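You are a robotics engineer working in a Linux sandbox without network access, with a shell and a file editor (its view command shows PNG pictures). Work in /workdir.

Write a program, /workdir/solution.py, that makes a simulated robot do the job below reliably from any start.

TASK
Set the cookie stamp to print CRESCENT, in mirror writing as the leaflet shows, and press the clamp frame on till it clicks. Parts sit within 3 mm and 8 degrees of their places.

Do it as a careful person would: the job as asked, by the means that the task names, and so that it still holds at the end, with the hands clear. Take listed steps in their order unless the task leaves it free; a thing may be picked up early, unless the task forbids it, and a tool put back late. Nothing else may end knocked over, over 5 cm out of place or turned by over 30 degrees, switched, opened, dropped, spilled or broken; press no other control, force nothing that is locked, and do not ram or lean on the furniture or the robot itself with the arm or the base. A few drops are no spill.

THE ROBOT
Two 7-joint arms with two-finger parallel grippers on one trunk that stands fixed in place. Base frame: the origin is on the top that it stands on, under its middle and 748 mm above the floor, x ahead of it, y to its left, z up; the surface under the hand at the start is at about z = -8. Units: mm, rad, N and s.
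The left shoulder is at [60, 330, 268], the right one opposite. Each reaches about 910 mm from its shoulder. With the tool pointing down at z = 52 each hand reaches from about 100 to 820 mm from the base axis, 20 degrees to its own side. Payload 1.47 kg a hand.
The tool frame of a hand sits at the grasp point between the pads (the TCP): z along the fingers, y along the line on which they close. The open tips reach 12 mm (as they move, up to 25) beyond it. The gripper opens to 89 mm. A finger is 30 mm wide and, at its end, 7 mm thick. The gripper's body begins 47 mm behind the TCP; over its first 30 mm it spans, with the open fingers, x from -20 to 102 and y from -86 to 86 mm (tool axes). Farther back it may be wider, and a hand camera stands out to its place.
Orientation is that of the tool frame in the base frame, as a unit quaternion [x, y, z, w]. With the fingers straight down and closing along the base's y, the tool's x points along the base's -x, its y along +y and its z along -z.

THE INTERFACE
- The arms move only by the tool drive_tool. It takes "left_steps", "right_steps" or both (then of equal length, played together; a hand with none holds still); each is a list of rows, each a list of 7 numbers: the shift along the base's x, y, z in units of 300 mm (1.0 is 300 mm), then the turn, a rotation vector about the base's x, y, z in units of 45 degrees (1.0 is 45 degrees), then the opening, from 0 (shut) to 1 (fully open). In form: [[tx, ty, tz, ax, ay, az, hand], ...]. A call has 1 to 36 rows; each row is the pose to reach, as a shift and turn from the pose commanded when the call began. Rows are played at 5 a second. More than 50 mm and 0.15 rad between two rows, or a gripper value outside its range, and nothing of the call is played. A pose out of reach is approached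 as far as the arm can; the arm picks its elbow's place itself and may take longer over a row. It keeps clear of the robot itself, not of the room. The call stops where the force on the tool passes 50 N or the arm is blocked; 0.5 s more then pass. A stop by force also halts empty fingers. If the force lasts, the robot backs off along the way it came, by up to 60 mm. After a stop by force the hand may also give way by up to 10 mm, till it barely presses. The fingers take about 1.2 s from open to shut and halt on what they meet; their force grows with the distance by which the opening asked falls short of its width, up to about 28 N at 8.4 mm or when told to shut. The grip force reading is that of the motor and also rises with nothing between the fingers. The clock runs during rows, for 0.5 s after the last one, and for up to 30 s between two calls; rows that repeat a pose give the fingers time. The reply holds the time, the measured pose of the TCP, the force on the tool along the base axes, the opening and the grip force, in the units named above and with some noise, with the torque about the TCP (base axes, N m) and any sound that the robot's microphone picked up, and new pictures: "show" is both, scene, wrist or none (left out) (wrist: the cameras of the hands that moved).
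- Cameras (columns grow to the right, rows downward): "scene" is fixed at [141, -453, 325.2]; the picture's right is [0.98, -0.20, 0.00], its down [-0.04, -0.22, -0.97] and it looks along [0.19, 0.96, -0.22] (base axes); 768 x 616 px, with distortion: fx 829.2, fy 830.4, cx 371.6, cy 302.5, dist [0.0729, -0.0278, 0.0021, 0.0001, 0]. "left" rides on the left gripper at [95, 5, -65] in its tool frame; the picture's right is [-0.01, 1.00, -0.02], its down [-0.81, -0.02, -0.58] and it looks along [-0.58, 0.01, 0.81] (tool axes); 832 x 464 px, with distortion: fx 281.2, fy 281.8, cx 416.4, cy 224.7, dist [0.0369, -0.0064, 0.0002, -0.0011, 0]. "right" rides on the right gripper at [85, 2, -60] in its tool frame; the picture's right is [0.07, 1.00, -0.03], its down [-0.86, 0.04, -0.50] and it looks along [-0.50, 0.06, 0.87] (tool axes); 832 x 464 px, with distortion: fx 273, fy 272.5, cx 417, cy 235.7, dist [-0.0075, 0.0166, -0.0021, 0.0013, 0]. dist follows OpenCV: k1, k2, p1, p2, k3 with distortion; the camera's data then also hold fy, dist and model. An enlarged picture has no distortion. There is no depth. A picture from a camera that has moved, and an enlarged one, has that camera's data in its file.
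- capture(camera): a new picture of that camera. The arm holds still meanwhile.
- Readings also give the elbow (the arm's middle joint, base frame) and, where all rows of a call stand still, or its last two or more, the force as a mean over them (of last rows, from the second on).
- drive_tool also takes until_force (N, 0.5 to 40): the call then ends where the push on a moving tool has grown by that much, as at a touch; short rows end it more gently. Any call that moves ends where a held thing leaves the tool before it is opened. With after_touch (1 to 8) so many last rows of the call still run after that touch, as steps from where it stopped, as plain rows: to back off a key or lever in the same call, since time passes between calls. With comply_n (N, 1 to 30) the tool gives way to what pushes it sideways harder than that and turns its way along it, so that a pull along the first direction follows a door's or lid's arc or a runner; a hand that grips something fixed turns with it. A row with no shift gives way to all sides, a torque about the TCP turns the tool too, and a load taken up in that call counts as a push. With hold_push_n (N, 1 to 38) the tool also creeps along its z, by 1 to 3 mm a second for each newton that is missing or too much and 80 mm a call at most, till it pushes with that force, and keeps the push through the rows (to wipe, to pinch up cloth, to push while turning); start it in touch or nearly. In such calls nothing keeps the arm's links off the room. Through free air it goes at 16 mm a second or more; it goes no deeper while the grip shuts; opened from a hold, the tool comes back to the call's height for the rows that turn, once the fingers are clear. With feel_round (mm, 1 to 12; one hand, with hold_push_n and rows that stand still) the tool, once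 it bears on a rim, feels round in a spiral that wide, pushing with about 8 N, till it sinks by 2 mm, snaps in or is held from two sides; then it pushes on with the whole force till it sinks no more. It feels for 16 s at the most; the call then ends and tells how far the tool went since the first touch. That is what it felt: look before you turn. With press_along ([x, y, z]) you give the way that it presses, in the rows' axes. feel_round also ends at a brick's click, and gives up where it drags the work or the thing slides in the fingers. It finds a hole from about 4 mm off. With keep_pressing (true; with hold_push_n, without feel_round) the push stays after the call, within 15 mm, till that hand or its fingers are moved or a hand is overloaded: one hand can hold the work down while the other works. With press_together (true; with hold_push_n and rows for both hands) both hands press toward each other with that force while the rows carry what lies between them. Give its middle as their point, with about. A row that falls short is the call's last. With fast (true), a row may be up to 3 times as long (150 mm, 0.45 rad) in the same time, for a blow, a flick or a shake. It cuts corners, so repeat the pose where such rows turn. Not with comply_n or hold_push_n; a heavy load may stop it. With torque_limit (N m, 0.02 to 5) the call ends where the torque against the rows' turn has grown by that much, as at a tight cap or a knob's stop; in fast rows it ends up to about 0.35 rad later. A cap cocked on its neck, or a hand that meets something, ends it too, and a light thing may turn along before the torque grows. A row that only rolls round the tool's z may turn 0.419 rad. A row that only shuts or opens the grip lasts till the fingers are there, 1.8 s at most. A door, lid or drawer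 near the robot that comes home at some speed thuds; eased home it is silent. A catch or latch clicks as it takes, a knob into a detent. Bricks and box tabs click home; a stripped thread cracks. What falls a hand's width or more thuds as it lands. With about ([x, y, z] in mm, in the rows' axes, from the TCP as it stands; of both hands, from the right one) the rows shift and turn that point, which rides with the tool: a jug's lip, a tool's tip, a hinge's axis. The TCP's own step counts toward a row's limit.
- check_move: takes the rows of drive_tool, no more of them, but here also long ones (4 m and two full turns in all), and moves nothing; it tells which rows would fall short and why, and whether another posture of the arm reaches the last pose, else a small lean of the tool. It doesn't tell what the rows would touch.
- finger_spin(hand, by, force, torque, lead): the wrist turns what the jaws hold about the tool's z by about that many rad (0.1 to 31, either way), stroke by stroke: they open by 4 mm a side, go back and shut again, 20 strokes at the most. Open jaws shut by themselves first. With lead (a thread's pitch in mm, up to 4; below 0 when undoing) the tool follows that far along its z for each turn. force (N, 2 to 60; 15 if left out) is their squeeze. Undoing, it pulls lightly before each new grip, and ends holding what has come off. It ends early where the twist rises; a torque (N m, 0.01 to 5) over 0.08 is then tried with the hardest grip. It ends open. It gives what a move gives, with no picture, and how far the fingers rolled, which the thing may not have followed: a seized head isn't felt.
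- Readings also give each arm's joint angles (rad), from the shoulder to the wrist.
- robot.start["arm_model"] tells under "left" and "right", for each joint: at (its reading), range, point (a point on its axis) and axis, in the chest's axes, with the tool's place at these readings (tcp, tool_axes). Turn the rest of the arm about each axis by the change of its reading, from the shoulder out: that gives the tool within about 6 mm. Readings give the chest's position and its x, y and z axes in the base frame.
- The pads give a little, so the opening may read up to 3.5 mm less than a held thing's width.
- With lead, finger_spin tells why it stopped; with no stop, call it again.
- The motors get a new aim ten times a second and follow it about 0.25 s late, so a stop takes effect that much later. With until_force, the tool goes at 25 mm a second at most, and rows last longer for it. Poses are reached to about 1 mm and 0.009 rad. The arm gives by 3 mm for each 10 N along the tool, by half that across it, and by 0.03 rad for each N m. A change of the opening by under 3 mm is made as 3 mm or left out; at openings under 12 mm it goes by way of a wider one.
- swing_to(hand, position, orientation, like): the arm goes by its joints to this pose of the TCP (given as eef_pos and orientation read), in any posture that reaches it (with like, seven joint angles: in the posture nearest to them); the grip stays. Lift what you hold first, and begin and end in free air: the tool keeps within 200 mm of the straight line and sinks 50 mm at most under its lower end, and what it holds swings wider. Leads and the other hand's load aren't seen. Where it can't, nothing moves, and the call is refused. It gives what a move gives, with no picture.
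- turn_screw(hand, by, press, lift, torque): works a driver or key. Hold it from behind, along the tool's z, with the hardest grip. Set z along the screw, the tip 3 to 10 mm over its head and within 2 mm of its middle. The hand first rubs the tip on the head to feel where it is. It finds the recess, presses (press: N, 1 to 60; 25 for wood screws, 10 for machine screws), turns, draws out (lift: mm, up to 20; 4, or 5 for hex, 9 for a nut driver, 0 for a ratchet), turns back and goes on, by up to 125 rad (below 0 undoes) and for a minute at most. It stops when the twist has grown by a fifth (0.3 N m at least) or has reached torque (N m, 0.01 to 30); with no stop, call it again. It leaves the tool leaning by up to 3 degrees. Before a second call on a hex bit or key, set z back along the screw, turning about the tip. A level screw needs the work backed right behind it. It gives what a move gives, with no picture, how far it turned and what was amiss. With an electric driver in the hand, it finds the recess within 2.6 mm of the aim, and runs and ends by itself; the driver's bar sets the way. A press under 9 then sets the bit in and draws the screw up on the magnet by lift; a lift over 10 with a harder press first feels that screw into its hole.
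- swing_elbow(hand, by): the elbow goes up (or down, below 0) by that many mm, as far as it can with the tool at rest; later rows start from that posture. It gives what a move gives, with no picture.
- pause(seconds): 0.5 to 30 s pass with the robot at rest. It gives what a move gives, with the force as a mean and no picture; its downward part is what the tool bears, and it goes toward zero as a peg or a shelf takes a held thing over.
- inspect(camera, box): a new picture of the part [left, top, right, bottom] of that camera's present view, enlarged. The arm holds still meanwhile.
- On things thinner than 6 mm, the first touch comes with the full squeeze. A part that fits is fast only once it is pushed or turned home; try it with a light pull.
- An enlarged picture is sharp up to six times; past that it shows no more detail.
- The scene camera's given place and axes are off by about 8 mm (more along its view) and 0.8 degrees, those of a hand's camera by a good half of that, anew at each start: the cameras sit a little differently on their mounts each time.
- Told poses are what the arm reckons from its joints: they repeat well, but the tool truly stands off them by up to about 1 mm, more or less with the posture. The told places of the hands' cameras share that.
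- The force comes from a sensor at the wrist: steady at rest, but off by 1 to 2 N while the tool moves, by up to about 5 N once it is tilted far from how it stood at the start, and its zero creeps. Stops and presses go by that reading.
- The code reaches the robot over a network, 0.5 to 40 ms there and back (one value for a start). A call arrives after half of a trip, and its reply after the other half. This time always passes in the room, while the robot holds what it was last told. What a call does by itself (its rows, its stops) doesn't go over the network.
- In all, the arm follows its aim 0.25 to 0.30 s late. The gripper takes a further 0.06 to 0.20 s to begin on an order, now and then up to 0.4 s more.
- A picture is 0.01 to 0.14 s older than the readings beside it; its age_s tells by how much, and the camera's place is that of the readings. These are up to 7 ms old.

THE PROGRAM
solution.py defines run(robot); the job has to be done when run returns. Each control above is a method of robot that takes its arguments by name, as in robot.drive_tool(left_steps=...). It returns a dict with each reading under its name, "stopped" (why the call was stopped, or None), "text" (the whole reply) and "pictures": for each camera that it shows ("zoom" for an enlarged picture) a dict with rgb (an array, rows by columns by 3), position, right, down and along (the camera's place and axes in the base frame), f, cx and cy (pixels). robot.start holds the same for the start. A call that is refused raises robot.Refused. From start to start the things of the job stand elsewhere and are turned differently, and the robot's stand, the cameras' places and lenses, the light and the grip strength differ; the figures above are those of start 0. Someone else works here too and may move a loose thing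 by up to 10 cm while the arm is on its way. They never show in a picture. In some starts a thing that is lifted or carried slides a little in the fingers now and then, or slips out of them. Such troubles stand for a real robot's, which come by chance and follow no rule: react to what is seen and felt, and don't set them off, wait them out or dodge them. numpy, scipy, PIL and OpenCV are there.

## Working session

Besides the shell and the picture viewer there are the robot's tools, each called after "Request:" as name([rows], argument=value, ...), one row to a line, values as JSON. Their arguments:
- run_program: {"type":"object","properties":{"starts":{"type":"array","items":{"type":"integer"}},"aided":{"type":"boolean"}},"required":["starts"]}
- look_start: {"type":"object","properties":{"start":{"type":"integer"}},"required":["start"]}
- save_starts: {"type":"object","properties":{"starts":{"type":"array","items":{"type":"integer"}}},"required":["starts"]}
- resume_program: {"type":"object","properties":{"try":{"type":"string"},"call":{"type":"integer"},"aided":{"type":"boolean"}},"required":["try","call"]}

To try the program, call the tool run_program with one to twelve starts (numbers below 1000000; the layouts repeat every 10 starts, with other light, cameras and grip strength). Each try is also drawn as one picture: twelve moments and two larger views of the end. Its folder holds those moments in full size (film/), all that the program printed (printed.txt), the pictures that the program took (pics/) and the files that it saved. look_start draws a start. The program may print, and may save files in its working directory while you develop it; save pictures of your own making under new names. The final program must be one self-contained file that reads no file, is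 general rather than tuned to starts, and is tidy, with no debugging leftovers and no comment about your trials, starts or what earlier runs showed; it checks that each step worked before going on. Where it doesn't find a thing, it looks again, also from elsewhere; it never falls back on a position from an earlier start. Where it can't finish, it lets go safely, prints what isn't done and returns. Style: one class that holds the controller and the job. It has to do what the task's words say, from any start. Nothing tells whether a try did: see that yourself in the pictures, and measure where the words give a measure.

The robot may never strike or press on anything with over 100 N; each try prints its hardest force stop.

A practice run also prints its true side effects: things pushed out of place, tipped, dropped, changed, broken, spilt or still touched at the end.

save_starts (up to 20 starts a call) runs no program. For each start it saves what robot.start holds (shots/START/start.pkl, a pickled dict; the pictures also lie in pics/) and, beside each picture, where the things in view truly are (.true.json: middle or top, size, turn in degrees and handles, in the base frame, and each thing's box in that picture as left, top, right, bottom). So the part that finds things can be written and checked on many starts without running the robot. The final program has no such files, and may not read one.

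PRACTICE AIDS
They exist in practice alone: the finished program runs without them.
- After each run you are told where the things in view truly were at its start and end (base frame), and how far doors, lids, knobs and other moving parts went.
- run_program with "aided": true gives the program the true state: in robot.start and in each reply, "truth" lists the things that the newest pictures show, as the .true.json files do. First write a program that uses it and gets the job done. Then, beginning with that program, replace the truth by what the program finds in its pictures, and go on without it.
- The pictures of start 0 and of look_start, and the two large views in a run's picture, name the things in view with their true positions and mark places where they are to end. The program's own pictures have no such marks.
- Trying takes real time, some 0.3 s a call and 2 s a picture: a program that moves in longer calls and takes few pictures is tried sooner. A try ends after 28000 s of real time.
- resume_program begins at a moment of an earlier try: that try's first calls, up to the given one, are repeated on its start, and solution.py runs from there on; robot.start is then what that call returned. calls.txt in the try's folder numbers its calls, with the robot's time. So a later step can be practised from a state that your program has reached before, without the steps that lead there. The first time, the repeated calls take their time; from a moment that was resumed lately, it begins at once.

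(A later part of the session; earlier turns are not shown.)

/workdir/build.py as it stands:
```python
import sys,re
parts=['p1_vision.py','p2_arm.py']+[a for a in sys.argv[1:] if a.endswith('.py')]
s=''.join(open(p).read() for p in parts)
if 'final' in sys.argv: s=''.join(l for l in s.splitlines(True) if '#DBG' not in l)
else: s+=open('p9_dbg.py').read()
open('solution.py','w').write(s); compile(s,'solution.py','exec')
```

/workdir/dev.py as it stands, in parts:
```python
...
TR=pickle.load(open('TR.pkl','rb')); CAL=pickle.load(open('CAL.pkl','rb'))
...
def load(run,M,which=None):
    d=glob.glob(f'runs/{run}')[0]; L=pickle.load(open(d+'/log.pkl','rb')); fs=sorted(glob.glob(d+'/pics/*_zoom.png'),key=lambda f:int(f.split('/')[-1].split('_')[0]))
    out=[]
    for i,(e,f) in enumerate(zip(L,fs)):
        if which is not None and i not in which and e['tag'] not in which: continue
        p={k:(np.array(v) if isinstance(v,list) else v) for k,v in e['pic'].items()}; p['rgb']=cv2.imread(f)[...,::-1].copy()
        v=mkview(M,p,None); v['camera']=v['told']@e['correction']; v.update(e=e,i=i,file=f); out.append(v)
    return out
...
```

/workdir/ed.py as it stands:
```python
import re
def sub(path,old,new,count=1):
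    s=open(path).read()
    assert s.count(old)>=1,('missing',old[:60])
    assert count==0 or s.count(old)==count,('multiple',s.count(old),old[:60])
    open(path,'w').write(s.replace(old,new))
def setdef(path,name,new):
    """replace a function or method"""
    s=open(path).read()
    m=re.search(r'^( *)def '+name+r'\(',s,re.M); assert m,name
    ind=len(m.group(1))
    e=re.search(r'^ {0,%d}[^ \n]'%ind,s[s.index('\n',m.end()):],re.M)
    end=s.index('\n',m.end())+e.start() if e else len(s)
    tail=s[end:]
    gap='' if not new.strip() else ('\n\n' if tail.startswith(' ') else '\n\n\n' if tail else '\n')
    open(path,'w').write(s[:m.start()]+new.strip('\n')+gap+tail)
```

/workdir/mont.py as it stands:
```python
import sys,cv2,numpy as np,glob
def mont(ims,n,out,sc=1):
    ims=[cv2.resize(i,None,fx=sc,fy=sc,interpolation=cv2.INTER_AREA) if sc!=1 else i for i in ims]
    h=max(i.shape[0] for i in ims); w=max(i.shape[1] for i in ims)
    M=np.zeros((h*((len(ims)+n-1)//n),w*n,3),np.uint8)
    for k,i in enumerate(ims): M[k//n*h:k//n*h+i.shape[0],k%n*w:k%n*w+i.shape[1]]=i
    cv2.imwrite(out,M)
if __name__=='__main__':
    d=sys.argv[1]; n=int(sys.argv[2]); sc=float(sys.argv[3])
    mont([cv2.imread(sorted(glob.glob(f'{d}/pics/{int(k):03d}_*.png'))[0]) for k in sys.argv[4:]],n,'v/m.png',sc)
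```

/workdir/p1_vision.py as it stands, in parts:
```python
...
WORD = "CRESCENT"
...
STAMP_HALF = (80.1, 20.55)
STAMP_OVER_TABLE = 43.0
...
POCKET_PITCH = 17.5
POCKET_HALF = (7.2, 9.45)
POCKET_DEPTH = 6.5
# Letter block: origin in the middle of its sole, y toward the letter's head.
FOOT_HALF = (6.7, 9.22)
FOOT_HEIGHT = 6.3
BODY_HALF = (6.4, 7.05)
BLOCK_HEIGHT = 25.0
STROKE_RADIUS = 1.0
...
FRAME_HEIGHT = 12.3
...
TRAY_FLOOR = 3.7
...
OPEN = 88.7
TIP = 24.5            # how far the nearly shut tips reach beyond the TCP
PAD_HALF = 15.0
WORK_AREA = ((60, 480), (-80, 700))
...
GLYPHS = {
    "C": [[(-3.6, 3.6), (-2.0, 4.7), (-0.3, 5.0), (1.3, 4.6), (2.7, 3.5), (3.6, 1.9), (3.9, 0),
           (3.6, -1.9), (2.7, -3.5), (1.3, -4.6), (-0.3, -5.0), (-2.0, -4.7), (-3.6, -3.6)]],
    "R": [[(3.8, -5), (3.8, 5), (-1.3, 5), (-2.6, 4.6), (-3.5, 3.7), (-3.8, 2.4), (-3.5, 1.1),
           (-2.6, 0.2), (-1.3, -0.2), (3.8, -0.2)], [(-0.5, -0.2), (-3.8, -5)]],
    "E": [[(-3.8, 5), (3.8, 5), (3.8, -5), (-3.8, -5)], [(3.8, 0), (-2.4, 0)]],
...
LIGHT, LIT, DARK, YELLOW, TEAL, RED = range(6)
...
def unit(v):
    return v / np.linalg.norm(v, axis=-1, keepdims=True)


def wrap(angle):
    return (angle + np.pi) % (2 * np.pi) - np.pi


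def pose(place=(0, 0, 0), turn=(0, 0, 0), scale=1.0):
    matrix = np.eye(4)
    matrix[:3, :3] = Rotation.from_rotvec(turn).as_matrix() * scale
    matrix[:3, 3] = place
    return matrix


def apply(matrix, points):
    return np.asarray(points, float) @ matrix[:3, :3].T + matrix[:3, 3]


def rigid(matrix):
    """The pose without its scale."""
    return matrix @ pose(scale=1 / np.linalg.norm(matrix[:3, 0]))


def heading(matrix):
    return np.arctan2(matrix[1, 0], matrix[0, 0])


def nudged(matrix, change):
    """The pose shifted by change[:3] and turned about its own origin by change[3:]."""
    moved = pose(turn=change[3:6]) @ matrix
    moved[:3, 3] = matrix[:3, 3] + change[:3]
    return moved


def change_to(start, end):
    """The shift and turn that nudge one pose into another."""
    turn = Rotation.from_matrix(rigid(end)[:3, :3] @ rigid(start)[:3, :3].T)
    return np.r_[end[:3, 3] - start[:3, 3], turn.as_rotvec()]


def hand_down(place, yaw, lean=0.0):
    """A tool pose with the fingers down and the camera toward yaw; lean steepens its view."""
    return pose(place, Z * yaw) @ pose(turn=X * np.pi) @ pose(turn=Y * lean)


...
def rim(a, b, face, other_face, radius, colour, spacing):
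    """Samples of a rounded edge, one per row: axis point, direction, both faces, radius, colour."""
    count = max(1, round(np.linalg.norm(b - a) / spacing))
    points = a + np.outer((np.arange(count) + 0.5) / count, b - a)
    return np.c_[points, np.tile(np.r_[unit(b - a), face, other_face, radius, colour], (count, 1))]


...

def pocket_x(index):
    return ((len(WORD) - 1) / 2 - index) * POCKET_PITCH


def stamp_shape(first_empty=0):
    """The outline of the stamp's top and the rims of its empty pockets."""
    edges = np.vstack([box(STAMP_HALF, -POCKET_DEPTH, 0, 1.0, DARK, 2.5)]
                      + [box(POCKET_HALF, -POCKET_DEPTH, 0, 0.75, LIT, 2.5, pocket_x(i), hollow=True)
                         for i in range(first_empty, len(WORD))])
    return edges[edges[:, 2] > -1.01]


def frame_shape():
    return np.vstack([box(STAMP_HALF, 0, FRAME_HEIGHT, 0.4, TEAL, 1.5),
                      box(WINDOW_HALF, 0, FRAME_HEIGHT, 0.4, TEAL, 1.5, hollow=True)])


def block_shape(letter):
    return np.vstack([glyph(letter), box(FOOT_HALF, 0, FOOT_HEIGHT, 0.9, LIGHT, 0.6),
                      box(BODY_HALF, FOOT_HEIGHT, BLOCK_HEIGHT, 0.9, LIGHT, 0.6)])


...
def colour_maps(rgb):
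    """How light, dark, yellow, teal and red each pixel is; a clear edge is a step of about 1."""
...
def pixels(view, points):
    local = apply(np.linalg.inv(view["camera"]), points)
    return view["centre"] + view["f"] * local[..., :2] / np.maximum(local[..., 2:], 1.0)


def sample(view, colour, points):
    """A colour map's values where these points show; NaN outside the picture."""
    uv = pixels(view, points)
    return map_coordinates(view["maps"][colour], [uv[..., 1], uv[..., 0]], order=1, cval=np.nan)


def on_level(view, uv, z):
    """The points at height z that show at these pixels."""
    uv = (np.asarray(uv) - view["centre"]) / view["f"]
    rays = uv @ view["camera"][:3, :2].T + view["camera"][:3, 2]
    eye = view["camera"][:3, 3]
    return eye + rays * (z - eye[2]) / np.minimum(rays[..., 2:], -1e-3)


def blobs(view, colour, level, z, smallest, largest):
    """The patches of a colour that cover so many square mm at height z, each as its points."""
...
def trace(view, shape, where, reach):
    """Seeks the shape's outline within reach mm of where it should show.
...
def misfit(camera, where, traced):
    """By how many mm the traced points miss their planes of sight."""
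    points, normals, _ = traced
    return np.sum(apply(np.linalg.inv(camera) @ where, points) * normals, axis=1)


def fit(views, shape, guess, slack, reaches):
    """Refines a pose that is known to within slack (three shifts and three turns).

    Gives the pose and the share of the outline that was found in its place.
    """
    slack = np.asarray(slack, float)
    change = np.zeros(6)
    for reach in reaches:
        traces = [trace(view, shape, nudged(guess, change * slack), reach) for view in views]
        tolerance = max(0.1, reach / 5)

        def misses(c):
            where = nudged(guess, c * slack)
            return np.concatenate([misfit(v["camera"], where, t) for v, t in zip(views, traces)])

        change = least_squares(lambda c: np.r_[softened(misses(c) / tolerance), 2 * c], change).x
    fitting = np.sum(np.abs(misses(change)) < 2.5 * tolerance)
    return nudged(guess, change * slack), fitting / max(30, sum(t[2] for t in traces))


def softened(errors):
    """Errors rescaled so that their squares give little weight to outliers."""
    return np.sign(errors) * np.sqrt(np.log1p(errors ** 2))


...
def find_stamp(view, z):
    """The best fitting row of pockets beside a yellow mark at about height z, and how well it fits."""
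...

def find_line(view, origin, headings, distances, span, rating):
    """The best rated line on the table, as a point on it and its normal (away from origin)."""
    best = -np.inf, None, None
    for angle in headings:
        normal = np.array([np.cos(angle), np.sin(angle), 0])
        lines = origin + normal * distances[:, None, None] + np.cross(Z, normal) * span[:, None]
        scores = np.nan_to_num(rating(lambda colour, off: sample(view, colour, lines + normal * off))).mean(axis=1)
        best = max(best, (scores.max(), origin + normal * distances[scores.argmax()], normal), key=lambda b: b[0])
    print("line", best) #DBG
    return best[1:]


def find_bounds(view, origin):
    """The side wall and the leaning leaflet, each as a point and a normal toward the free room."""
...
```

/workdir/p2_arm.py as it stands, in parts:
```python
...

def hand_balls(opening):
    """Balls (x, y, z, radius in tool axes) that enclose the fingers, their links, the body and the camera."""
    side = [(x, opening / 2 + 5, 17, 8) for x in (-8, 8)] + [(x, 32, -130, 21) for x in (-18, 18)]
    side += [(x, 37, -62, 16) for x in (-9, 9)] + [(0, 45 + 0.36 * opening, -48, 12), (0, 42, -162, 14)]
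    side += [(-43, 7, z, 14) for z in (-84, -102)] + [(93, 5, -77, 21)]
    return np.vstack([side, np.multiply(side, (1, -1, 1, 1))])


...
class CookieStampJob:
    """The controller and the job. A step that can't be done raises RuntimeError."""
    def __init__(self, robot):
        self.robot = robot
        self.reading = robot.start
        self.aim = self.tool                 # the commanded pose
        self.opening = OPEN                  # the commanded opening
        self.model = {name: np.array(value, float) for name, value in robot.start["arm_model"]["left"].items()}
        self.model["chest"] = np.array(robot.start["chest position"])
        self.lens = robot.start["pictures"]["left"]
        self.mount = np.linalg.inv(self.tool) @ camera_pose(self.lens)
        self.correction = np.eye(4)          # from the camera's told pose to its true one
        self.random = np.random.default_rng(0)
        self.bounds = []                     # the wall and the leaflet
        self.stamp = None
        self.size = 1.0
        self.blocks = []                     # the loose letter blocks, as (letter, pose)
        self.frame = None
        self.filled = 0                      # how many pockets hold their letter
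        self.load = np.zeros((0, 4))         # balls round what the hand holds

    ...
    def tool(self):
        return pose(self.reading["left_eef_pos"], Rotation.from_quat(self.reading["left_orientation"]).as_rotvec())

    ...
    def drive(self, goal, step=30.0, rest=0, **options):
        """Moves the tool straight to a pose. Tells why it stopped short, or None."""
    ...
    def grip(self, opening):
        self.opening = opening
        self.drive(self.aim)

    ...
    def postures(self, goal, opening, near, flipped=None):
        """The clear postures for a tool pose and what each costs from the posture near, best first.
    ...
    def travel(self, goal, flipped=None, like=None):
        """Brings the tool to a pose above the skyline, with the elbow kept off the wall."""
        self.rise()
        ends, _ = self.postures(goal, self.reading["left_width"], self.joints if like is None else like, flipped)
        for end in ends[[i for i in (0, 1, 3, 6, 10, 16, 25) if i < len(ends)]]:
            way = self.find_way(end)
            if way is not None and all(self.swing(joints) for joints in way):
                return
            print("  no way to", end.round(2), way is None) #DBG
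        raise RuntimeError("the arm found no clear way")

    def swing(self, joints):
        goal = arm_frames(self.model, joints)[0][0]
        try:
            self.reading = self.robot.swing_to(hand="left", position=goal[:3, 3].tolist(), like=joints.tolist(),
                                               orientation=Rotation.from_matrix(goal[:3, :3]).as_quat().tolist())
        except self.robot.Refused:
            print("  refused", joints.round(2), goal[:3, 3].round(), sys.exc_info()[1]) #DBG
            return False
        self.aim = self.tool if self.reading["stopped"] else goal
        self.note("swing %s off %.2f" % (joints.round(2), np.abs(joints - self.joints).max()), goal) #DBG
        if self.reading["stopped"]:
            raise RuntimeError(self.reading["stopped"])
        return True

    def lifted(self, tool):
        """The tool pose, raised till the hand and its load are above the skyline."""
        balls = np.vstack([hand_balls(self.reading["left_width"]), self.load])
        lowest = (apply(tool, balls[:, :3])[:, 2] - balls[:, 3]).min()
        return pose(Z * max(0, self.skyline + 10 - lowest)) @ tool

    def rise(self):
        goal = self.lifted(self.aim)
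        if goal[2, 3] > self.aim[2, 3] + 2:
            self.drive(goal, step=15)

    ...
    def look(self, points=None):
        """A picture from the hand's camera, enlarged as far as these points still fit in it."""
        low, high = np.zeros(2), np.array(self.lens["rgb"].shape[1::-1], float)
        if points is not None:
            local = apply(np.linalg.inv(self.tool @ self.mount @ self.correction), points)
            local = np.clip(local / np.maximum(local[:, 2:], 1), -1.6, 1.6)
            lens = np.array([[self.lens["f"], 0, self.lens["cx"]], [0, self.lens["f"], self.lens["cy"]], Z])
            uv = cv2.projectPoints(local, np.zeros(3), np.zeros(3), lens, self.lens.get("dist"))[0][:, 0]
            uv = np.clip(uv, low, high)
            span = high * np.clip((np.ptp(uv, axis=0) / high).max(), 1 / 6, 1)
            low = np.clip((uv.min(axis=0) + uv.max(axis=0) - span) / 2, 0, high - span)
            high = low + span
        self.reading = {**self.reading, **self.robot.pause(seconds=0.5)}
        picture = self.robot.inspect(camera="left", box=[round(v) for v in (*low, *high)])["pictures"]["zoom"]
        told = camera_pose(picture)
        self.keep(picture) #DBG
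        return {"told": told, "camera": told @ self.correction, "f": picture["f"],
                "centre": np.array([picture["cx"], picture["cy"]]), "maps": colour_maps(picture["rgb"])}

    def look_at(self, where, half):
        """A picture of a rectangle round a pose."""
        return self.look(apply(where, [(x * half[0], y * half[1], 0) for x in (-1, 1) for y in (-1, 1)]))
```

View /workdir/v/m.png

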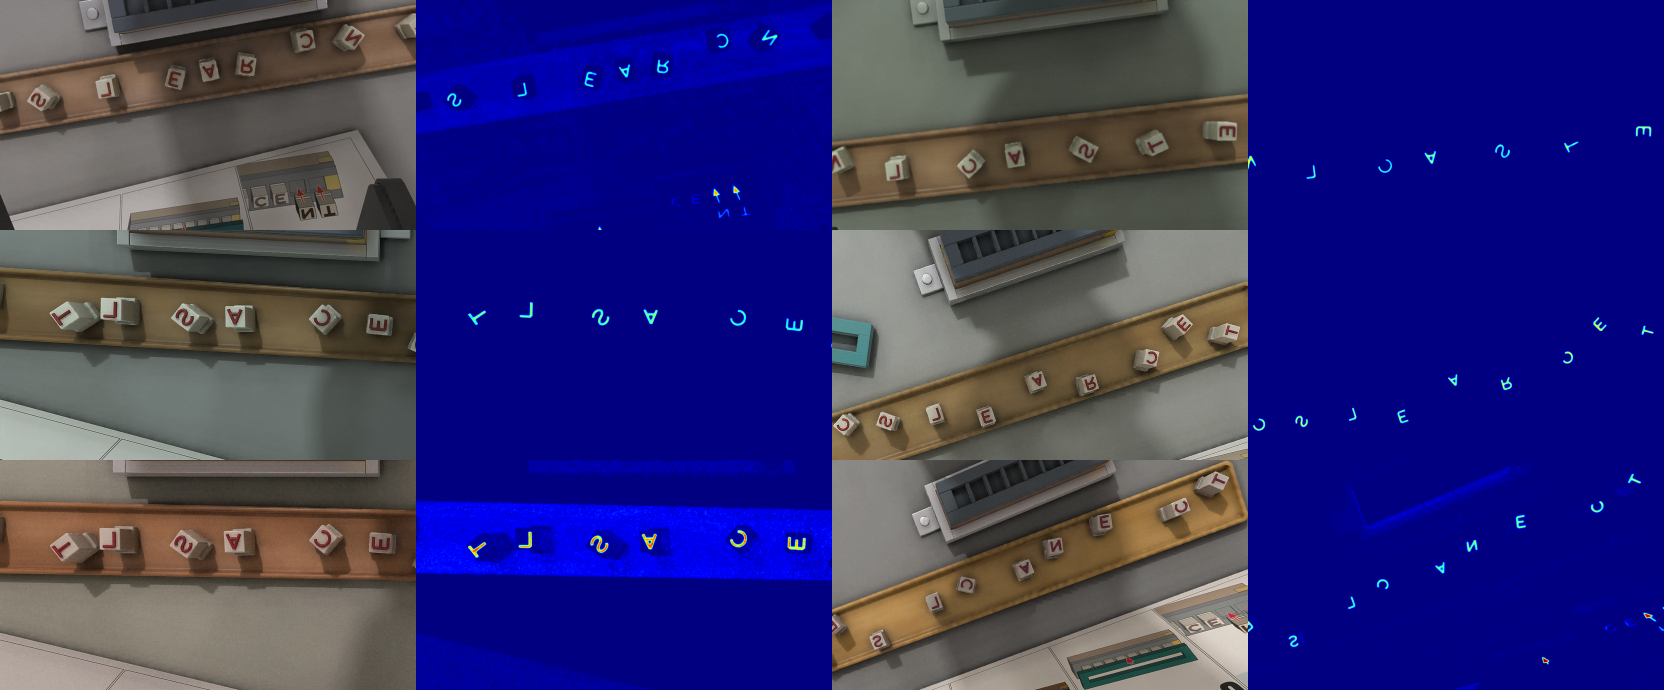

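```bash
cd /workdir && python3 - <<'E'
from ed import *
setdef('p1_vision.py','fit','''
def fit(views, shape, guess, slack, reaches):
    """Refines a pose that is known to within slack (three shifts and three turns in its own axes).

    Gives the pose and the share of the outline that was found in its place.
    """
    def varied(change):
        return guess @ pose(*(change * slack).reshape(2, 3))

    def misses(change):
        return np.concatenate([misfit(v["camera"], varied(change), t) for v, t in zip(views, traces)])

    change = np.zeros(6)
    for reach in reaches:
        traces = [trace(view, shape, varied(change), reach) for view in views]
        tolerance = max(0.1, reach / 5)
        change = least_squares(lambda c: np.r_[softened(misses(c) / tolerance), 2 * c], change).x
    fitting = np.sum(np.abs(misses(change)) < 2.5 * tolerance)
    return varied(change), fitting / max(30, sum(t[2] for t in traces))
''')
sub('p1_vision.py','''def find_line(view''','''def read_letter(view, middle, size):
    """Matches the glyphs to the red patch round a point: how well the best does, its letter and its block's pose."""
    grid = np.mgrid[-6:6.1:0.6, -6.6:6.7:0.6].reshape(2, -1).T
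    grid = np.c_[grid, np.full(len(grid), BLOCK_HEIGHT + STROKE_RADIUS / 3)]
    turns = np.array([pose(middle, Z * yaw, size) for yaw in np.radians(np.arange(0, 360, 5))])
    matches = []
    for letter in GLYPHS:
        to_stroke = np.linalg.norm(grid[:, None, :2] - strokes(letter)[:, :2], axis=2).min(axis=1)
        ink = 1 / (1 + (to_stroke / STROKE_RADIUS) ** 4)
        poses = turns @ pose(-np.average(grid, axis=0, weights=ink))
        red = sample(view, RED, grid @ poses[:, :3, :3].transpose(0, 2, 1) + poses[:, None, :3, 3])
        red = np.fmax(red, 0) + 1e-6 * ink[::-1]
        scores = unit(red - red.mean(axis=1, keepdims=True)) @ unit(ink - ink.mean())
        matches.append((scores.max(), letter, poses[scores.argmax()]))
    return max(matches, key=lambda match: match[0])


def find_blocks(view, floor, size):
    """The letter blocks that stand at about this height, as (letter, pose)."""
    patches = [patch for level in (0.3, 0.5, 0.8)
               for patch in blobs(view, RED, level, floor + BLOCK_HEIGHT * size, 12, 130)]
    blocks = []
    for score, letter, where in sorted((read_letter(view, patch.mean(axis=0), size) for patch in patches
                                        if 6 < np.ptp(patch, axis=0).max() < 19), key=lambda match: -match[0]):
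        if score > 0.7 and all(distance(where, other) > 10 for _, other in blocks):
            blocks.append((letter, where))
            SC.append(score) #DBG
    return blocks
SC = [] #DBG


def find_frames(view, floor, size):
    """The teal plates with a window that lie at about this height, as (pose, share of the outline found)."""
    for level in np.percentile(view["maps"][TEAL], 99.8) * np.array([0.5, 0.75]):
        for patch in blobs(view, TEAL, level, floor + FRAME_HEIGHT * size, 2500, 11000):
            middle, (a, b), angle = cv2.minAreaRect(np.float32(patch[:, :2]))
            if abs(max(a, b) - 2 * STAMP_HALF[0] * size) < 25:
                guess = pose((*middle, floor), Z * np.radians(angle + 90 * (b > a)), size)
                yield fit([view], frame_shape(), guess, (9, 9, 0.5, 0.002, 0.002, 0.1), (7, 4, 2.5, 2))


def find_line(view''')
setdef('p1_vision.py','glyph','''
def strokes(letter):
    """Both flanks of a letter's raised strokes."""
    flanks = []
    for stroke in GLYPHS[letter]:
        points = np.c_[stroke, np.full(len(stroke), BLOCK_HEIGHT)]
        for a, b in zip(points, points[1:]):
            side = unit(np.cross(Z, b - a))
            flanks += [rim(a, b, s, s, STROKE_RADIUS, RED, 0.5) for s in (side, -side)]
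    return np.vstack(flanks)


def glyph(letter):
    """The flanks of the strokes, except where another stroke joins or comes close."""
    flanks = strokes(letter)
    beside = flanks[:, :3] + 1.6 * STROKE_RADIUS * flanks[:, 6:9]
    room = np.linalg.norm(beside[:, None] - flanks[:, :3], axis=2).min(axis=1)
    return flanks[room > 1.5 * STROKE_RADIUS]
''')
sub('p1_vision.py','''def nudged(matrix, change):
    """The pose shifted by change[:3] and turned about its own origin by change[3:]."""
    moved = pose(turn=change[3:6]) @ matrix
    moved[:3, 3] = matrix[:3, 3] + change[:3]
    return moved
''','''def distance(one, other):
    """How far apart two poses are, seen from above."""
    return np.linalg.norm((one - other)[:2, 3])
''')
sub('p1_vision.py','"""The shift and turn that nudge one pose into another."""','"""The shift and turn, in the base\'s axes, that lead from one pose to another."""')
E
cat > t7.py <<'E'
from dev import *
import p1_vision as M, time
D=pickle.load(open('X.pkl','rb')); ims=[]
for run,x in D.items():
    s=int(run.split('start')[1])%10; k=x[10]; C=M.pose(x[:3],x[3:6]); table=x[8]-43*k
    print(run,round(k,3),round(table,1))
    for v in load(run,M,range(5)):
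        v['camera']=v['told']@C; t0=time.time(); M.SC.clear()
        if v['i']<2:
            T=[t for t in TR[s] if t['name']=='clamp frame'][0]
            print('  frame',[((f[:2,3]-T['centre'][:2]).round(1).tolist(),round((np.degrees(M.heading(f))-T['yaw']+90)%180-90,1),round(float(q),2)) for f,q in M.find_frames(v,table,k)]); continue
        B=M.find_blocks(v,table+3.7,k); o=[]
        for (l,W),sc in zip(B,M.SC):
            t=min([t for t in TR[s] if t['name'].endswith('block') and t['name'][0]=='l'],key=lambda t:np.linalg.norm(W[:2,3]-t['centre'][:2]))
            o.append('%s%s %.2f %.1f %d'%(l,'' if t['name'][7].upper()==l else '!!!',sc,np.linalg.norm(W[:2,3]-t['centre'][:2]),np.degrees(M.wrap(M.heading(W)-np.radians(t['yaw'])))))
        print('  ',round(time.time()-t0,1),' | '.join(o))
E
python3 t7.py | sed 's/np.float64//g'
```

```text
008_start0 1.053 -8.2
  frame [([-1.2, -0.3], (-0.0), 0.93), ([-1.2, -0.3], (-0.0), 0.93)]
  frame [([-0.9, -0.7], (0.1), 0.58), ([-0.9, -0.7], (0.1), 0.58)]
   0.3 S 0.95 0.4 -2 | C 0.95 0.5 2 | A 0.91 0.7 -1 | L 0.88 0.6 2 | E 0.87 0.5 0 | E 0.82 0.8 1
   0.4 S 0.95 0.3 177 | C 0.93 1.4 0 | A 0.91 0.8 -1 | R 0.90 0.5 0 | N 0.90 0.9 2 | L 0.86 0.6 2 | E 0.82 0.7 1
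   0.3 C 0.93 1.4 0 | R 0.91 0.6 0 | A 0.90 0.7 -1 | N 0.90 0.9 -178 | T 0.89 0.4 0
008_start5 1.003 -9.4
  frame [([-0.8, -3.1], (-0.3), 0.66), ([-0.8, -3.1], (-0.3), 0.66)]
  frame [([-0.9, -3.2], (-1.5), 0.41), ([-0.9, -3.2], (-1.5), 0.41)]
   0.3 C 0.87 1.3 0 | A 0.86 1.0 -2 | R 0.85 2.1 1 | N 0.83 1.6 -178 | L 0.76 1.3 0 | E 0.75 1.7 2
   0.3 S 0.90 0.3 179 | C 0.88 1.3 0 | A 0.86 1.0 -2 | T 0.83 0.9 1 | L 0.78 1.2 0 | E 0.77 0.3 0
   0.2 C 0.89 0.2 0 | S 0.89 0.5 179 | T 0.84 0.8 1 | E 0.81 0.4 0
008_start7 1.052 -8.7
  frame [([-0.1, -1.4], (0.3), 0.79)]
  frame []
   0.3 S 0.94 0.5 -4 | R 0.94 0.8 -2 | A 0.91 0.1 -2 | T 0.90 0.4 -1 | E 0.87 1.0 0 | L 0.87 0.2 0
   0.3 S 0.95 0.5 -4 | C 0.94 0.8 0 | A 0.92 0.1 -2 | T 0.91 0.4 -1 | L 0.88 0.2 0 | E 0.83 1.1 0
   0.3 C 0.95 0.8 0 | C 0.93 1.5 3 | A 0.92 0.1 -2 | N 0.90 0.8 -178 | E 0.84 1.1 0
008_start9 0.911 -9.7
  frame [([-0.2, -1.5], (0.4), 0.89), ([-0.2, -1.5], (0.4), 0.89)]
  frame [([-0.6, -1.7], (0.4), 0.9), ([-0.6, -1.7], (0.4), 0.9)]
   0.4 C 0.96 1.5 3 | S 0.96 1.0 178 | R 0.93 1.4 -1 | N 0.92 2.1 -2 | A 0.92 0.8 0 | E 0.87 1.5 -2 | L 0.87 0.8 0
   0.5 C 0.96 1.6 3 | S 0.95 1.1 178 | T 0.95 0.6 0 | C 0.95 1.1 4 | R 0.93 1.4 -1 | A 0.92 0.9 0 | E 0.88 0.6 -1 | L 0.86 1.0 4 | E 0.85 1.6 -2
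   0.3 C 0.96 1.1 0 | T 0.93 0.6 0 | R 0.92 1.4 -1 | A 0.91 0.8 0 | E 0.89 0.6 -1
009_start17 1.054 -7.6
  frame [([-0.4, -2.8], (0.2), 0.76), ([-0.4, -2.8], (0.2), 0.76)]
  frame []
   0.3 T 0.95 1.0 -1 | R 0.95 0.4 -2 | L 0.92 1.0 0 | E 0.89 0.9 0 | S 0.81 0.6 176
   0.3 C 0.98 0.7 0 | S 0.97 0.4 176 | T 0.94 0.9 -1 | A 0.94 0.8 -2 | L 0.94 0.9 0 | E 0.91 0.7 0
   0.3 C 0.98 0.9 0 | C 0.97 0.7 3 | N 0.94 0.8 2 | E 0.91 0.6 0
009_start4 0.917 -9.4
  frame [([-1.8, -1.0], (-0.2), 0.88), ([-1.8, -1.0], (-0.2), 0.88)]
  frame [([-2.0, -0.5], (-1.2), 0.59)]
   0.4 C 0.97 1.0 -2 | S 0.96 0.6 179 | A 0.94 1.1 -3 | R 0.93 0.6 0 | N 0.93 0.3 0 | E 0.90 0.4 0 | L 0.87 0.4 0
   0.6 C 0.98 1.3 -2 | T 0.97 0.9 0 | S 0.96 0.6 179 | C 0.96 1.0 -2 | N 0.93 0.4 -179 | A 0.93 1.1 -3 | E 0.92 0.3 1 | L 0.90 0.4 0
   0.5 C 0.98 1.3 -2 | T 0.95 1.0 0 | N 0.93 0.4 -179 | A 0.92 1.1 -3 | E 0.91 0.4 1
```

```bash
cd /workdir && python3 - <<'E'
from ed import *
sub('p1_vision.py','''TIP = 24.5            # how far the nearly shut tips reach beyond the TCP
''','')
sub('p1_vision.py','''POCKET_DEPTH = 6.5
''','''POCKET_DEPTH = 6.5
HOLDER_HALF = (93.0, 29.0)
HOLDER_TOP = -18.0
''')
sub('p1_vision.py','''def pocket_x(index):''','''def corners(half, low, high):
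    return np.array([(x * half[0], y * half[1], z) for x in (-1, 1) for y in (-1, 1) for z in (low, high)])


def pocket_x(index):''')
sub('p1_vision.py','''def on_level(view''','''def without(view, bodies):
    """The view with what these bodies hide blanked out; each is given by points round it."""
    blank = np.zeros_like(view["maps"][LIGHT])
    for points in bodies:
        cv2.fillConvexPoly(blank, cv2.convexHull(np.int32(pixels(view, points).round())), np.nan)
    return {**view, "maps": [values + blank for values in view["maps"]]}


def on_level(view''')
setdef('p2_arm.py','hand_balls','''
def tip_reach(opening):
    """How far the finger tips reach beyond the TCP; their links are 55 mm long."""
    return np.sqrt(55 ** 2 - (opening / 2 - 8.85) ** 2) - 30.3


def finger_points(opening):
    """For each finger, points all over its pad and the pad's backing, in tool axes."""
    pad = np.mgrid[-PAD_HALF:PAD_HALF:11j, 0:7:3j, -24:0:7j].reshape(3, -1).T
    backing = np.mgrid[-8.5:8.5:7j, 10:13.5:2j, -48:-8:9j].reshape(3, -1).T
    finger = np.vstack([pad, backing]) + (0, opening / 2, tip_reach(opening))
    return np.array([finger, finger * (1, -1, 1)])


def hand_balls(opening):
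    """Balls (x, y, z, radius in tool axes) that enclose the fingers' links, the body and the camera."""
    side = [(x, 32, -130, 21) for x in (-18, 18)] + [(x, 37, -62, 16) for x in (-9, 9)]
    side += [(0, 45 + 0.36 * opening, -48, 12), (0, 42, -162, 14), (93, 5, -77, 21)]
    side += [(-43, 7, z, 14) for z in (-84, -102)]
    side += [(x, opening / 2 + 7, tip_reach(opening), 0) for x in (-PAD_HALF, PAD_HALF)]
    return np.vstack([side, np.multiply(side, (1, -1, 1, 1))])
''')
sub('p2_arm.py','''        self.model["chest"] = np.array(robot.start["chest position"])
''','''        self.model["chest"] = np.array(robot.start["chest position"])
        self.model["range"][3, 1], self.model["range"][5, 0] = 3.1, -1.05   # beyond, the arm meets itself
''')
sub('p2_arm.py','''        """Brings the tool to a pose above the skyline, with the elbow kept off the wall."""''','''        """Brings the tool to a pose above the skyline, with the elbow kept off the wall, if there is a way."""''')
sub('p2_arm.py','''                return
            print("  no way to", end.round(2), way is None) #DBG
        raise RuntimeError("the arm found no clear way")''','''                return True
            print("  no way to", end.round(2), way is None) #DBG
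        return False''')
sub('p2_arm.py','''        return self.look(apply(where, [(x * half[0], y * half[1], 0) for x in (-1, 1) for y in (-1, 1)]))''','''        return self.look(apply(where, corners(half, 0, height)))''')
sub('p2_arm.py','''    def look_at(self, where, half):
        """A picture of a rectangle round a pose."""''','''    def look_at(self, where, half, height=0.0):
        """A picture of a box round a pose."""''')
sub('p2_arm.py','''        return {"told": told, "camera": told @ self.correction, "f": picture["f"],
                "centre": np.array([picture["cx"], picture["cy"]]), "maps": colour_maps(picture["rgb"])}''','''        return {"told": told, "camera": told @ self.correction, "f": picture["f"],
                "centre": np.array([picture["cx"], picture["cy"]]), "maps": colour_maps(picture["rgb"]),
                "fingers": apply(self.tool, finger_points(self.reading["left_width"]))}''')
E
cat > p3_job.py <<'E'

    # ------------------------------------------------------------ survey

    def survey(self):
        """Parks the right hand, then finds the stamp, the room's bounds and the loose parts."""
        self.robot.drive_tool(right_steps=[[0, -k / 8, k / 80, 0, 0, 0, 1] for k in range(1, 9)])
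        self.lookout = hand_down((380, min(330, self.tool[1, 3] - 30), 300), np.pi - 0.1, 0.52)
        for shift in LOOKOUT_SHIFTS:
            self.drive(pose(shift) @ self.lookout)
            view = self.look_at(pose((250, 330, 30)), (130, 230))
            stamp, share = find_stamp(view, STAMP_OVER_TABLE - 9)
            if share > 0.6:
                break
        else:
            raise RuntimeError("the stamp wasn't found")
        self.stamp = pose(on_level(view, pixels(view, stamp[:3, 3]), STAMP_OVER_TABLE - 9), Z * heading(stamp))
        wide, tiles = self.look(), self.tiles((100,))
        self.bounds = find_bounds(wide, np.r_[self.stamp[:2, 3], self.table])
        self.calibrate(view, stamp)
        for seen in [wide] + tiles:
            seen["camera"] = seen["told"] @ self.correction
        self.bounds = find_bounds(wide, np.r_[self.stamp[:2, 3], self.table])
        self.note_frame(wide)
        for tile in tiles:
            self.note_blocks(tile)
        self.slots = [where for _, where in self.blocks]
        print("blocks", [(l, w[:2, 3].round().tolist()) for l, w in self.blocks], "frame", self.frame is not None and self.frame[:3, 3]) #DBG

    def tiles(self, offsets):
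        """Enlarged pictures of the table along the stamp, at these distances from it."""
        return [self.look_at(rigid(self.stamp) @ pose((x, y, -12)), (110, 75))
                for y in offsets for x in (170, 20, -130)]

    def calibrate(self, first_view, first_fit):
        """Views the stamp from several sides to find its pose and size and how the camera truly sits."""
        self.grip(50)
        shape = stamp_shape()
        views, fits = [first_view], [first_fit]
        for x, z, yaw, lean in ((-15, 95, 2, 0), (-40, 70, 2, 0), (-25, 95, 0, 0), (-20, 70, 0, 0), (0, 120, 1, 0.3)):
            if self.travel(rigid(self.stamp) @ hand_down((x, 0, z), yaw * np.pi / 2, lean), flipped=True):
                view = self.look_at(self.stamp, (100, 35))
                stamp, share = find_stamp(view, self.stamp[2, 3])
                print("  stamp view", round(share, 2)) #DBG
                if share > 0.6:
                    views.append(view)
                    fits.append(stamp)
        if len(views) < 4:
            raise RuntimeError("the stamp wasn't seen from enough sides")
        traces = [trace(view, shape, stamp, 1.0) for view, stamp in zip(views, fits)]

        def unpack(values):
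            return pose(values[:3], values[3:6]), pose(values[6:9], Z * values[9], values[10])

        def errors(values):
            correction, stamp = unpack(values)
            misses = np.concatenate([misfit(v["told"] @ correction, stamp, t) for v, t in zip(views, traces)])
            return np.r_[softened(misses / 0.3), values[:3] / 3, values[3:6] / 0.007]

        values = least_squares(errors, np.r_[np.zeros(6), self.stamp[:3, 3], heading(self.stamp), 1], x_scale="jac").x
        self.correction, self.stamp = unpack(values)
        self.size = values[10]
        print("cal", values[:3], values[3:6] * 1000, "stamp", values[6:9], np.degrees(values[9]).round(1), self.size.round(3), np.median(np.abs(errors(values))).round(2)) #DBG

    def in_room(self, where):
        """Whether something seen at this pose is a real thing, not a picture on the leaflet."""
        return all((where[:3, 3] - point) @ normal > 0 for point, normal in self.bounds)

    def note_blocks(self, view):
        """Updates the list of loose blocks from a picture, and gives those that it shows."""
        found = []
        for letter, where in find_blocks(view, self.table + TRAY_FLOOR * self.size, self.size):
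            raised = on_level(view, pixels(view, apply(where, Z * BLOCK_HEIGHT)), self.skyline)
            x, y, _ = apply(np.linalg.inv(self.stamp), raised)
            if self.in_room(where) and not (abs(y) < 10 and pocket_x(self.filled - 0.5) < x < STAMP_HALF[0]):
                found.append((letter, where))
        self.blocks = found + [old for old in self.blocks if all(distance(old[1], new[1]) > 11 for new in found)]
        return found

    def note_frame(self, view):
        """Updates the frame's pose from a picture, if it shows there."""
        found = [(share, where) for where, share in find_frames(view, self.table, self.size)
                 if share > 0.5 and self.in_room(where)]
        if found:
            self.frame = max(found, key=lambda f: f[0])[1]
        return bool(found)

    # ------------------------------------------------------------ planning

    def pocket(self, index, stamp=None):
        return (self.stamp if stamp is None else stamp) @ pose((pocket_x(index), 0, -POCKET_DEPTH))

    def gap(self, balls, moved):
        """The least gap between these balls and the kit, but for the part at the pose moved."""
        blocks = [where for _, where in self.blocks] + [self.pocket(i) for i in range(self.filled)]
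        boxes = [(where, BODY_HALF, 0, BLOCK_HEIGHT + STROKE_RADIUS) for where in blocks]
        boxes += [(where, FOOT_HALF, 0, FOOT_HEIGHT) for where in blocks]
        boxes += [(self.stamp, STAMP_HALF, -STAMP_OVER_TABLE, 0), (self.frame, STAMP_HALF, 0, FRAME_HEIGHT),
                  (self.stamp, HOLDER_HALF, -STAMP_OVER_TABLE, HOLDER_TOP)]
        gaps = [balls[:, 2] - self.table]
        for where, half, low, high in boxes:
            if where is not None and where is not moved:
                local = apply(np.linalg.inv(where), balls[:, :3]) - Z * (low + high) / 2
                outside = np.maximum(np.abs(local) - (*half, (high - low) / 2), 0)
                gaps.append(np.linalg.norm(outside, axis=1) * self.size)
        return (np.array(gaps) - balls[:, 3]).min()

    def hand_gap(self, tool, opening, moved):
        balls = np.vstack([hand_balls(opening), np.pad(np.vstack(finger_points(opening)), ((0, 0), (0, 1)))])
        return self.gap(np.c_[apply(tool, balls[:, :3]), balls[:, 3]], moved)

    def block_grasps(self):
        """Ways to hold a block, as (cost, tool pose in the block's axes, width).

        The pads are wider than a block, so they are shifted off the letter that was set before.
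        """
        aside = PAD_HALF + 2.2 - (POCKET_PITCH - BODY_HALF[0]) * self.size
        for quarter in range(4):
            width = 2 * BODY_HALF[1 - quarter % 2] * self.size
            for lean in (0, 0.2, -0.2, 0.4, -0.4):
                for shift in (aside, 0, -aside):
                    tips = hand_down(Z * (BLOCK_HEIGHT * self.size - GRASP_DEPTH), quarter * np.pi / 2, lean)
                    yield 8 * abs(lean) + 0.6 * (quarter != 2), tips @ pose((shift, 0, -tip_reach(width))), width

    def route(self, start, end, grasps, moved):
        """The best way to carry a part from one pose to another: grasp, opening and first posture.

        The wrist isn't flipped on the way, so that the part stays low and level.
        """
        best = np.inf, None
        for cost, grasp, width in sorted(grasps, key=lambda g: g[0]):
            if cost > best[0] or best[1] and cost > 1:
                break
            pick, place = rigid(start) @ grasp, rigid(end) @ grasp
            if self.hand_gap(place, width + 4, moved) < 1.5:
                continue
            opening = next((width + play for play in (9, 6, 4) if self.hand_gap(pick, width + play, moved) > 1.5), None)
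            if opening is None:
                continue
            picks, pick_costs = self.postures(pick, opening, self.joints)
            for flipped in (True, False):
                for i in np.flatnonzero((picks[:, 5] < 0) == flipped)[:1]:
                    for place_cost in self.postures(place, opening, picks[i], flipped)[1][:1]:
                        total = cost + 0.4 * (pick_costs[i] + place_cost)
                        best = min(best, (total, (grasp, opening, picks[i])), key=lambda b: b[0])
        return best[1]

    # ------------------------------------------------------------ letters

    def hover(self, tool, like):
        """Brings the tool over a pose, with the wrist bent as in the posture like."""
        if not self.travel(self.lifted(tool), like[5] < 0, like):
            raise RuntimeError("the arm found no clear way")

    def approach(self, goal, heights):
        """Comes down to these heights over a pose, making up at each for what the last one missed by."""
        lag = np.zeros(6)
        for height in heights:
            stage = pose(Z * height) @ goal
            aim = pose(turn=lag[3:]) @ stage
            aim[:3, 3] = stage[:3, 3] + lag[:3]
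            self.drive(aim, step=8)
            lag += 0.7 * change_to(self.tool, stage)
            print("     stage", height, change_to(stage, self.tool) * (1, 1, 1, 1e3, 1e3, 1e3)) #DBG

    def hold(self, held, half, height):
        """Notes the pose, in tool axes, of the part in the fingers."""
        self.held = held
        self.load = np.pad(apply(held, corners(half, 0, height)), ((0, 0), (0, 1)))

    def let_go(self, opening):
        self.grip(opening)
        self.held, self.load = None, np.zeros((0, 4))

    def block_bodies(self, where):
        return [apply(where, corners(np.add(half, 0.5), -0.5, height + 1))
                for half, height in ((FOOT_HALF, FOOT_HEIGHT), (BODY_HALF, BLOCK_HEIGHT))]

    def set_letter(self):
        letter = WORD[self.filled]
        target = self.pocket(self.filled)
        plan = None
        for name, where in self.blocks:
            if name == letter and plan is None:
                plan, block = self.route(where, target, self.block_grasps(), where), where
        if plan is None:
            print("skip", letter)
            self.filled += 1
            return
        grasp, opening, joints = plan
        print("letter", letter, block[:3, 3], "grasp", grasp[:3, 3], heading(grasp).round(2), opening, joints) #DBG
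        self.grip(opening)
        self.hover(rigid(block) @ grasp, joints)
        view = self.look_at(block, (20, 20), BLOCK_HEIGHT)
        seen, share = fit([view], block_shape(letter), block, (3, 3, 0.05, 0.002, 0.002, 0.1), (2, 1, 0.6))
        print("  seen", change_to(block, seen), share) #DBG
        goal = rigid(seen) @ grasp
        self.approach(goal, (14,))
        self.look_at(seen, (12, 12), BLOCK_HEIGHT)
        self.drive(pose(-Z * 14) @ self.aim, step=4, until_force=6)
        self.look_at(seen, (12, 12), BLOCK_HEIGHT)
        self.grip(0)
        view = self.look_at(seen, (12, 12), BLOCK_HEIGHT)
        self.blocks = [b for b in self.blocks if b[1] is not block]
        held = np.linalg.inv(grasp) @ pose(scale=self.size)
        held[[0, 2], 3] = (np.linalg.inv(self.tool) @ seen)[[0, 2], 3]
        for slack in (0.05, 3):
            now, share = fit([view], block_shape(letter), self.tool @ held, (3, 3, slack, 0.002, 0.002, 0.01), (1.5, 0.8, 0.5))
            print("  in hand", change_to(held, np.linalg.inv(self.tool) @ now) * (1, 1, 1, 1e3, 1e3, 1e3), share) #DBG
        self.hold(held, FOOT_HALF, BLOCK_HEIGHT)
        self.hover(target @ np.linalg.inv(held), self.joints)
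        view = self.look_at(self.tool @ held, (12, 12), BLOCK_HEIGHT)
        for slack in (3, 0.05):
            now, share = fit([view], block_shape(letter), self.tool @ held, (3, 3, slack, 0.002, slack / 20, 0.01), (1.5, 0.8, 0.5))
            print("  in hand", change_to(held, np.linalg.inv(self.tool) @ now) * (1, 1, 1, 1e3, 1e3, 1e3), share) #DBG
        self.hold(np.linalg.inv(self.tool) @ now, FOOT_HALF, BLOCK_HEIGHT)
        view = self.look_at(target, (40, 25))
        hidden = [*view["fingers"]] + [body for w in [now] + [self.pocket(i) for i in range(self.filled)] for body in self.block_bodies(w)]
        stamp, share = fit([without(view, hidden)], stamp_shape(self.filled), self.stamp, (1, 1, 0.02, 0.0005, 0.0005, 0.005), (1.2, 0.7, 0.5))
        print("  stamp", change_to(self.stamp, stamp) * (1, 1, 1, 1e3, 1e3, 1e3), share) #DBG
        goal = self.pocket(self.filled, stamp) @ np.linalg.inv(self.held)
        depth = POCKET_DEPTH * self.size
        self.approach(goal, depth + np.array([20, 10, 5, 2]))
        self.drive(pose(-Z * (depth + 4)) @ self.aim, step=1, until_force=5)
        miss = change_to(goal, self.tool)
        print("  INSERT", letter, heading(grasp).round(), miss * (1, 1, 1, 1e3, 1e3, 1e3), self.reading["left_wrist_force"], self.reading["left_moment"]) #DBG
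        if miss[2] > 2:
            self.look_at(target, (20, 15), BLOCK_HEIGHT)
            self.drive(self.aim, rest=3, hold_push_n=8, feel_round=3, press_along=[0, 0, -1])
            self.aim = self.tool
            print("  FEEL", change_to(goal, self.tool) * (1, 1, 1, 1e3, 1e3, 1e3), self.reading["text"][:600]) #DBG
        self.let_go(opening)
        self.rise()
        self.look_at(target, (20, 15), BLOCK_HEIGHT)
        self.filled += 1

    def work(self):
        self.survey()
        while self.filled < len(WORD):
            self.set_letter()


GRASP_DEPTH = 9.0
LOOKOUT_SHIFTS = ((0, 0, 0), (-30, -70, -30), (20, -140, 10))


def run(robot):
    CookieStampJob(robot).work()
E
python3 build.py p3_job.py
```

```text
(no output)
```

Request:
run_program(starts=[0], aided=true)

```text
start 0: the program ran to its end; ended at 389 s after 309 calls; force stops 0; side effects: the hand isn't clear of stamp t7; picture: runs/010_start0/film.png
truly, at the start (base frame, mm): letter c block middle [340.0, 426.0, 9.0], turned 95.0 degrees; letter r block middle [355.0, 375.0, 9.0], turned -104.0 degrees; letter e block middle [374.0, 115.0, 9.0], turned 75.0 degrees; letter s block middle [362.0, 198.0, 9.0], turned 137.0 degrees; letter c block middle [361.0, 157.0, 9.0], turned 3.0 degrees; letter e block middle [359.0, 314.0, 9.0], turned -111.0 degrees; letter n block middle [343.0, 466.0, 9.0], turned 48.0 degrees; letter t block middle [339.0, 523.0, 9.0], turned 29.0 degrees; clamp frame middle [226.0, 218.0, -2.0], turned -89.0 degrees; letter a block middle [356.0, 343.0, 9.0], turned -84.0 degrees; stamp block middle [289.0, 355.0, 17.0], turned -87.0 degrees; leaflet middle [555.0, 264.0, 131.0], turned -83.0 degrees; letter tray middle [357.0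, 321.0, -4.0], turned -87.0 degrees; star die middle [343.0, -2.0, 6.0], turned -127.0 degrees; letter l block middle [360.0, 255.0, 9.0], turned 93.0 degrees; hand wheel middle [262.0, 21.0, 1.0], turned -46.0 degrees
truly, at the end (base frame, mm): letter c block middle [292.0, 290.0, 43.0], turned -85.0 degrees; letter r block middle [291.0, 309.0, 43.0], turned -87.0 degrees; letter e block middle [287.0, 382.0, 43.0], turned -87.0 degrees; letter s block middle [289.0, 345.0, 43.0], turned 94.0 degrees; letter c block middle [288.0, 364.0, 43.0], turned -88.0 degrees; letter e block middle [290.0, 327.0, 43.0], turned -87.0 degrees; letter n block middle [286.0, 401.0, 43.0], turned 93.0 degrees; letter t block middle [285.0, 419.0, 43.0], turned -87.0 degrees; clamp frame middle [226.0, 218.0, -2.0], turned -89.0 degrees; stamp block middle [289.0, 355.0, 17.0], turned -87.0 degrees; letter a block middle [355.0, 343.0, 9.0], turned -84.0 degrees; letter tray middle [356.0, 321.0, -4.0], turned -87.0 degrees; letter l block middle [359.0, 255.0, 9.0], turned 93.0 degrees; leaflet middle [555.0, 264.0, 131.0], turned -83.0 degrees; press barrel middle [377.0, -292.0, 40.0], turned -113.0 degrees; chilled dough log middle [273.0, -339.0, 26.0], turned -143.0 degrees
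    pic 72 set_letter
```

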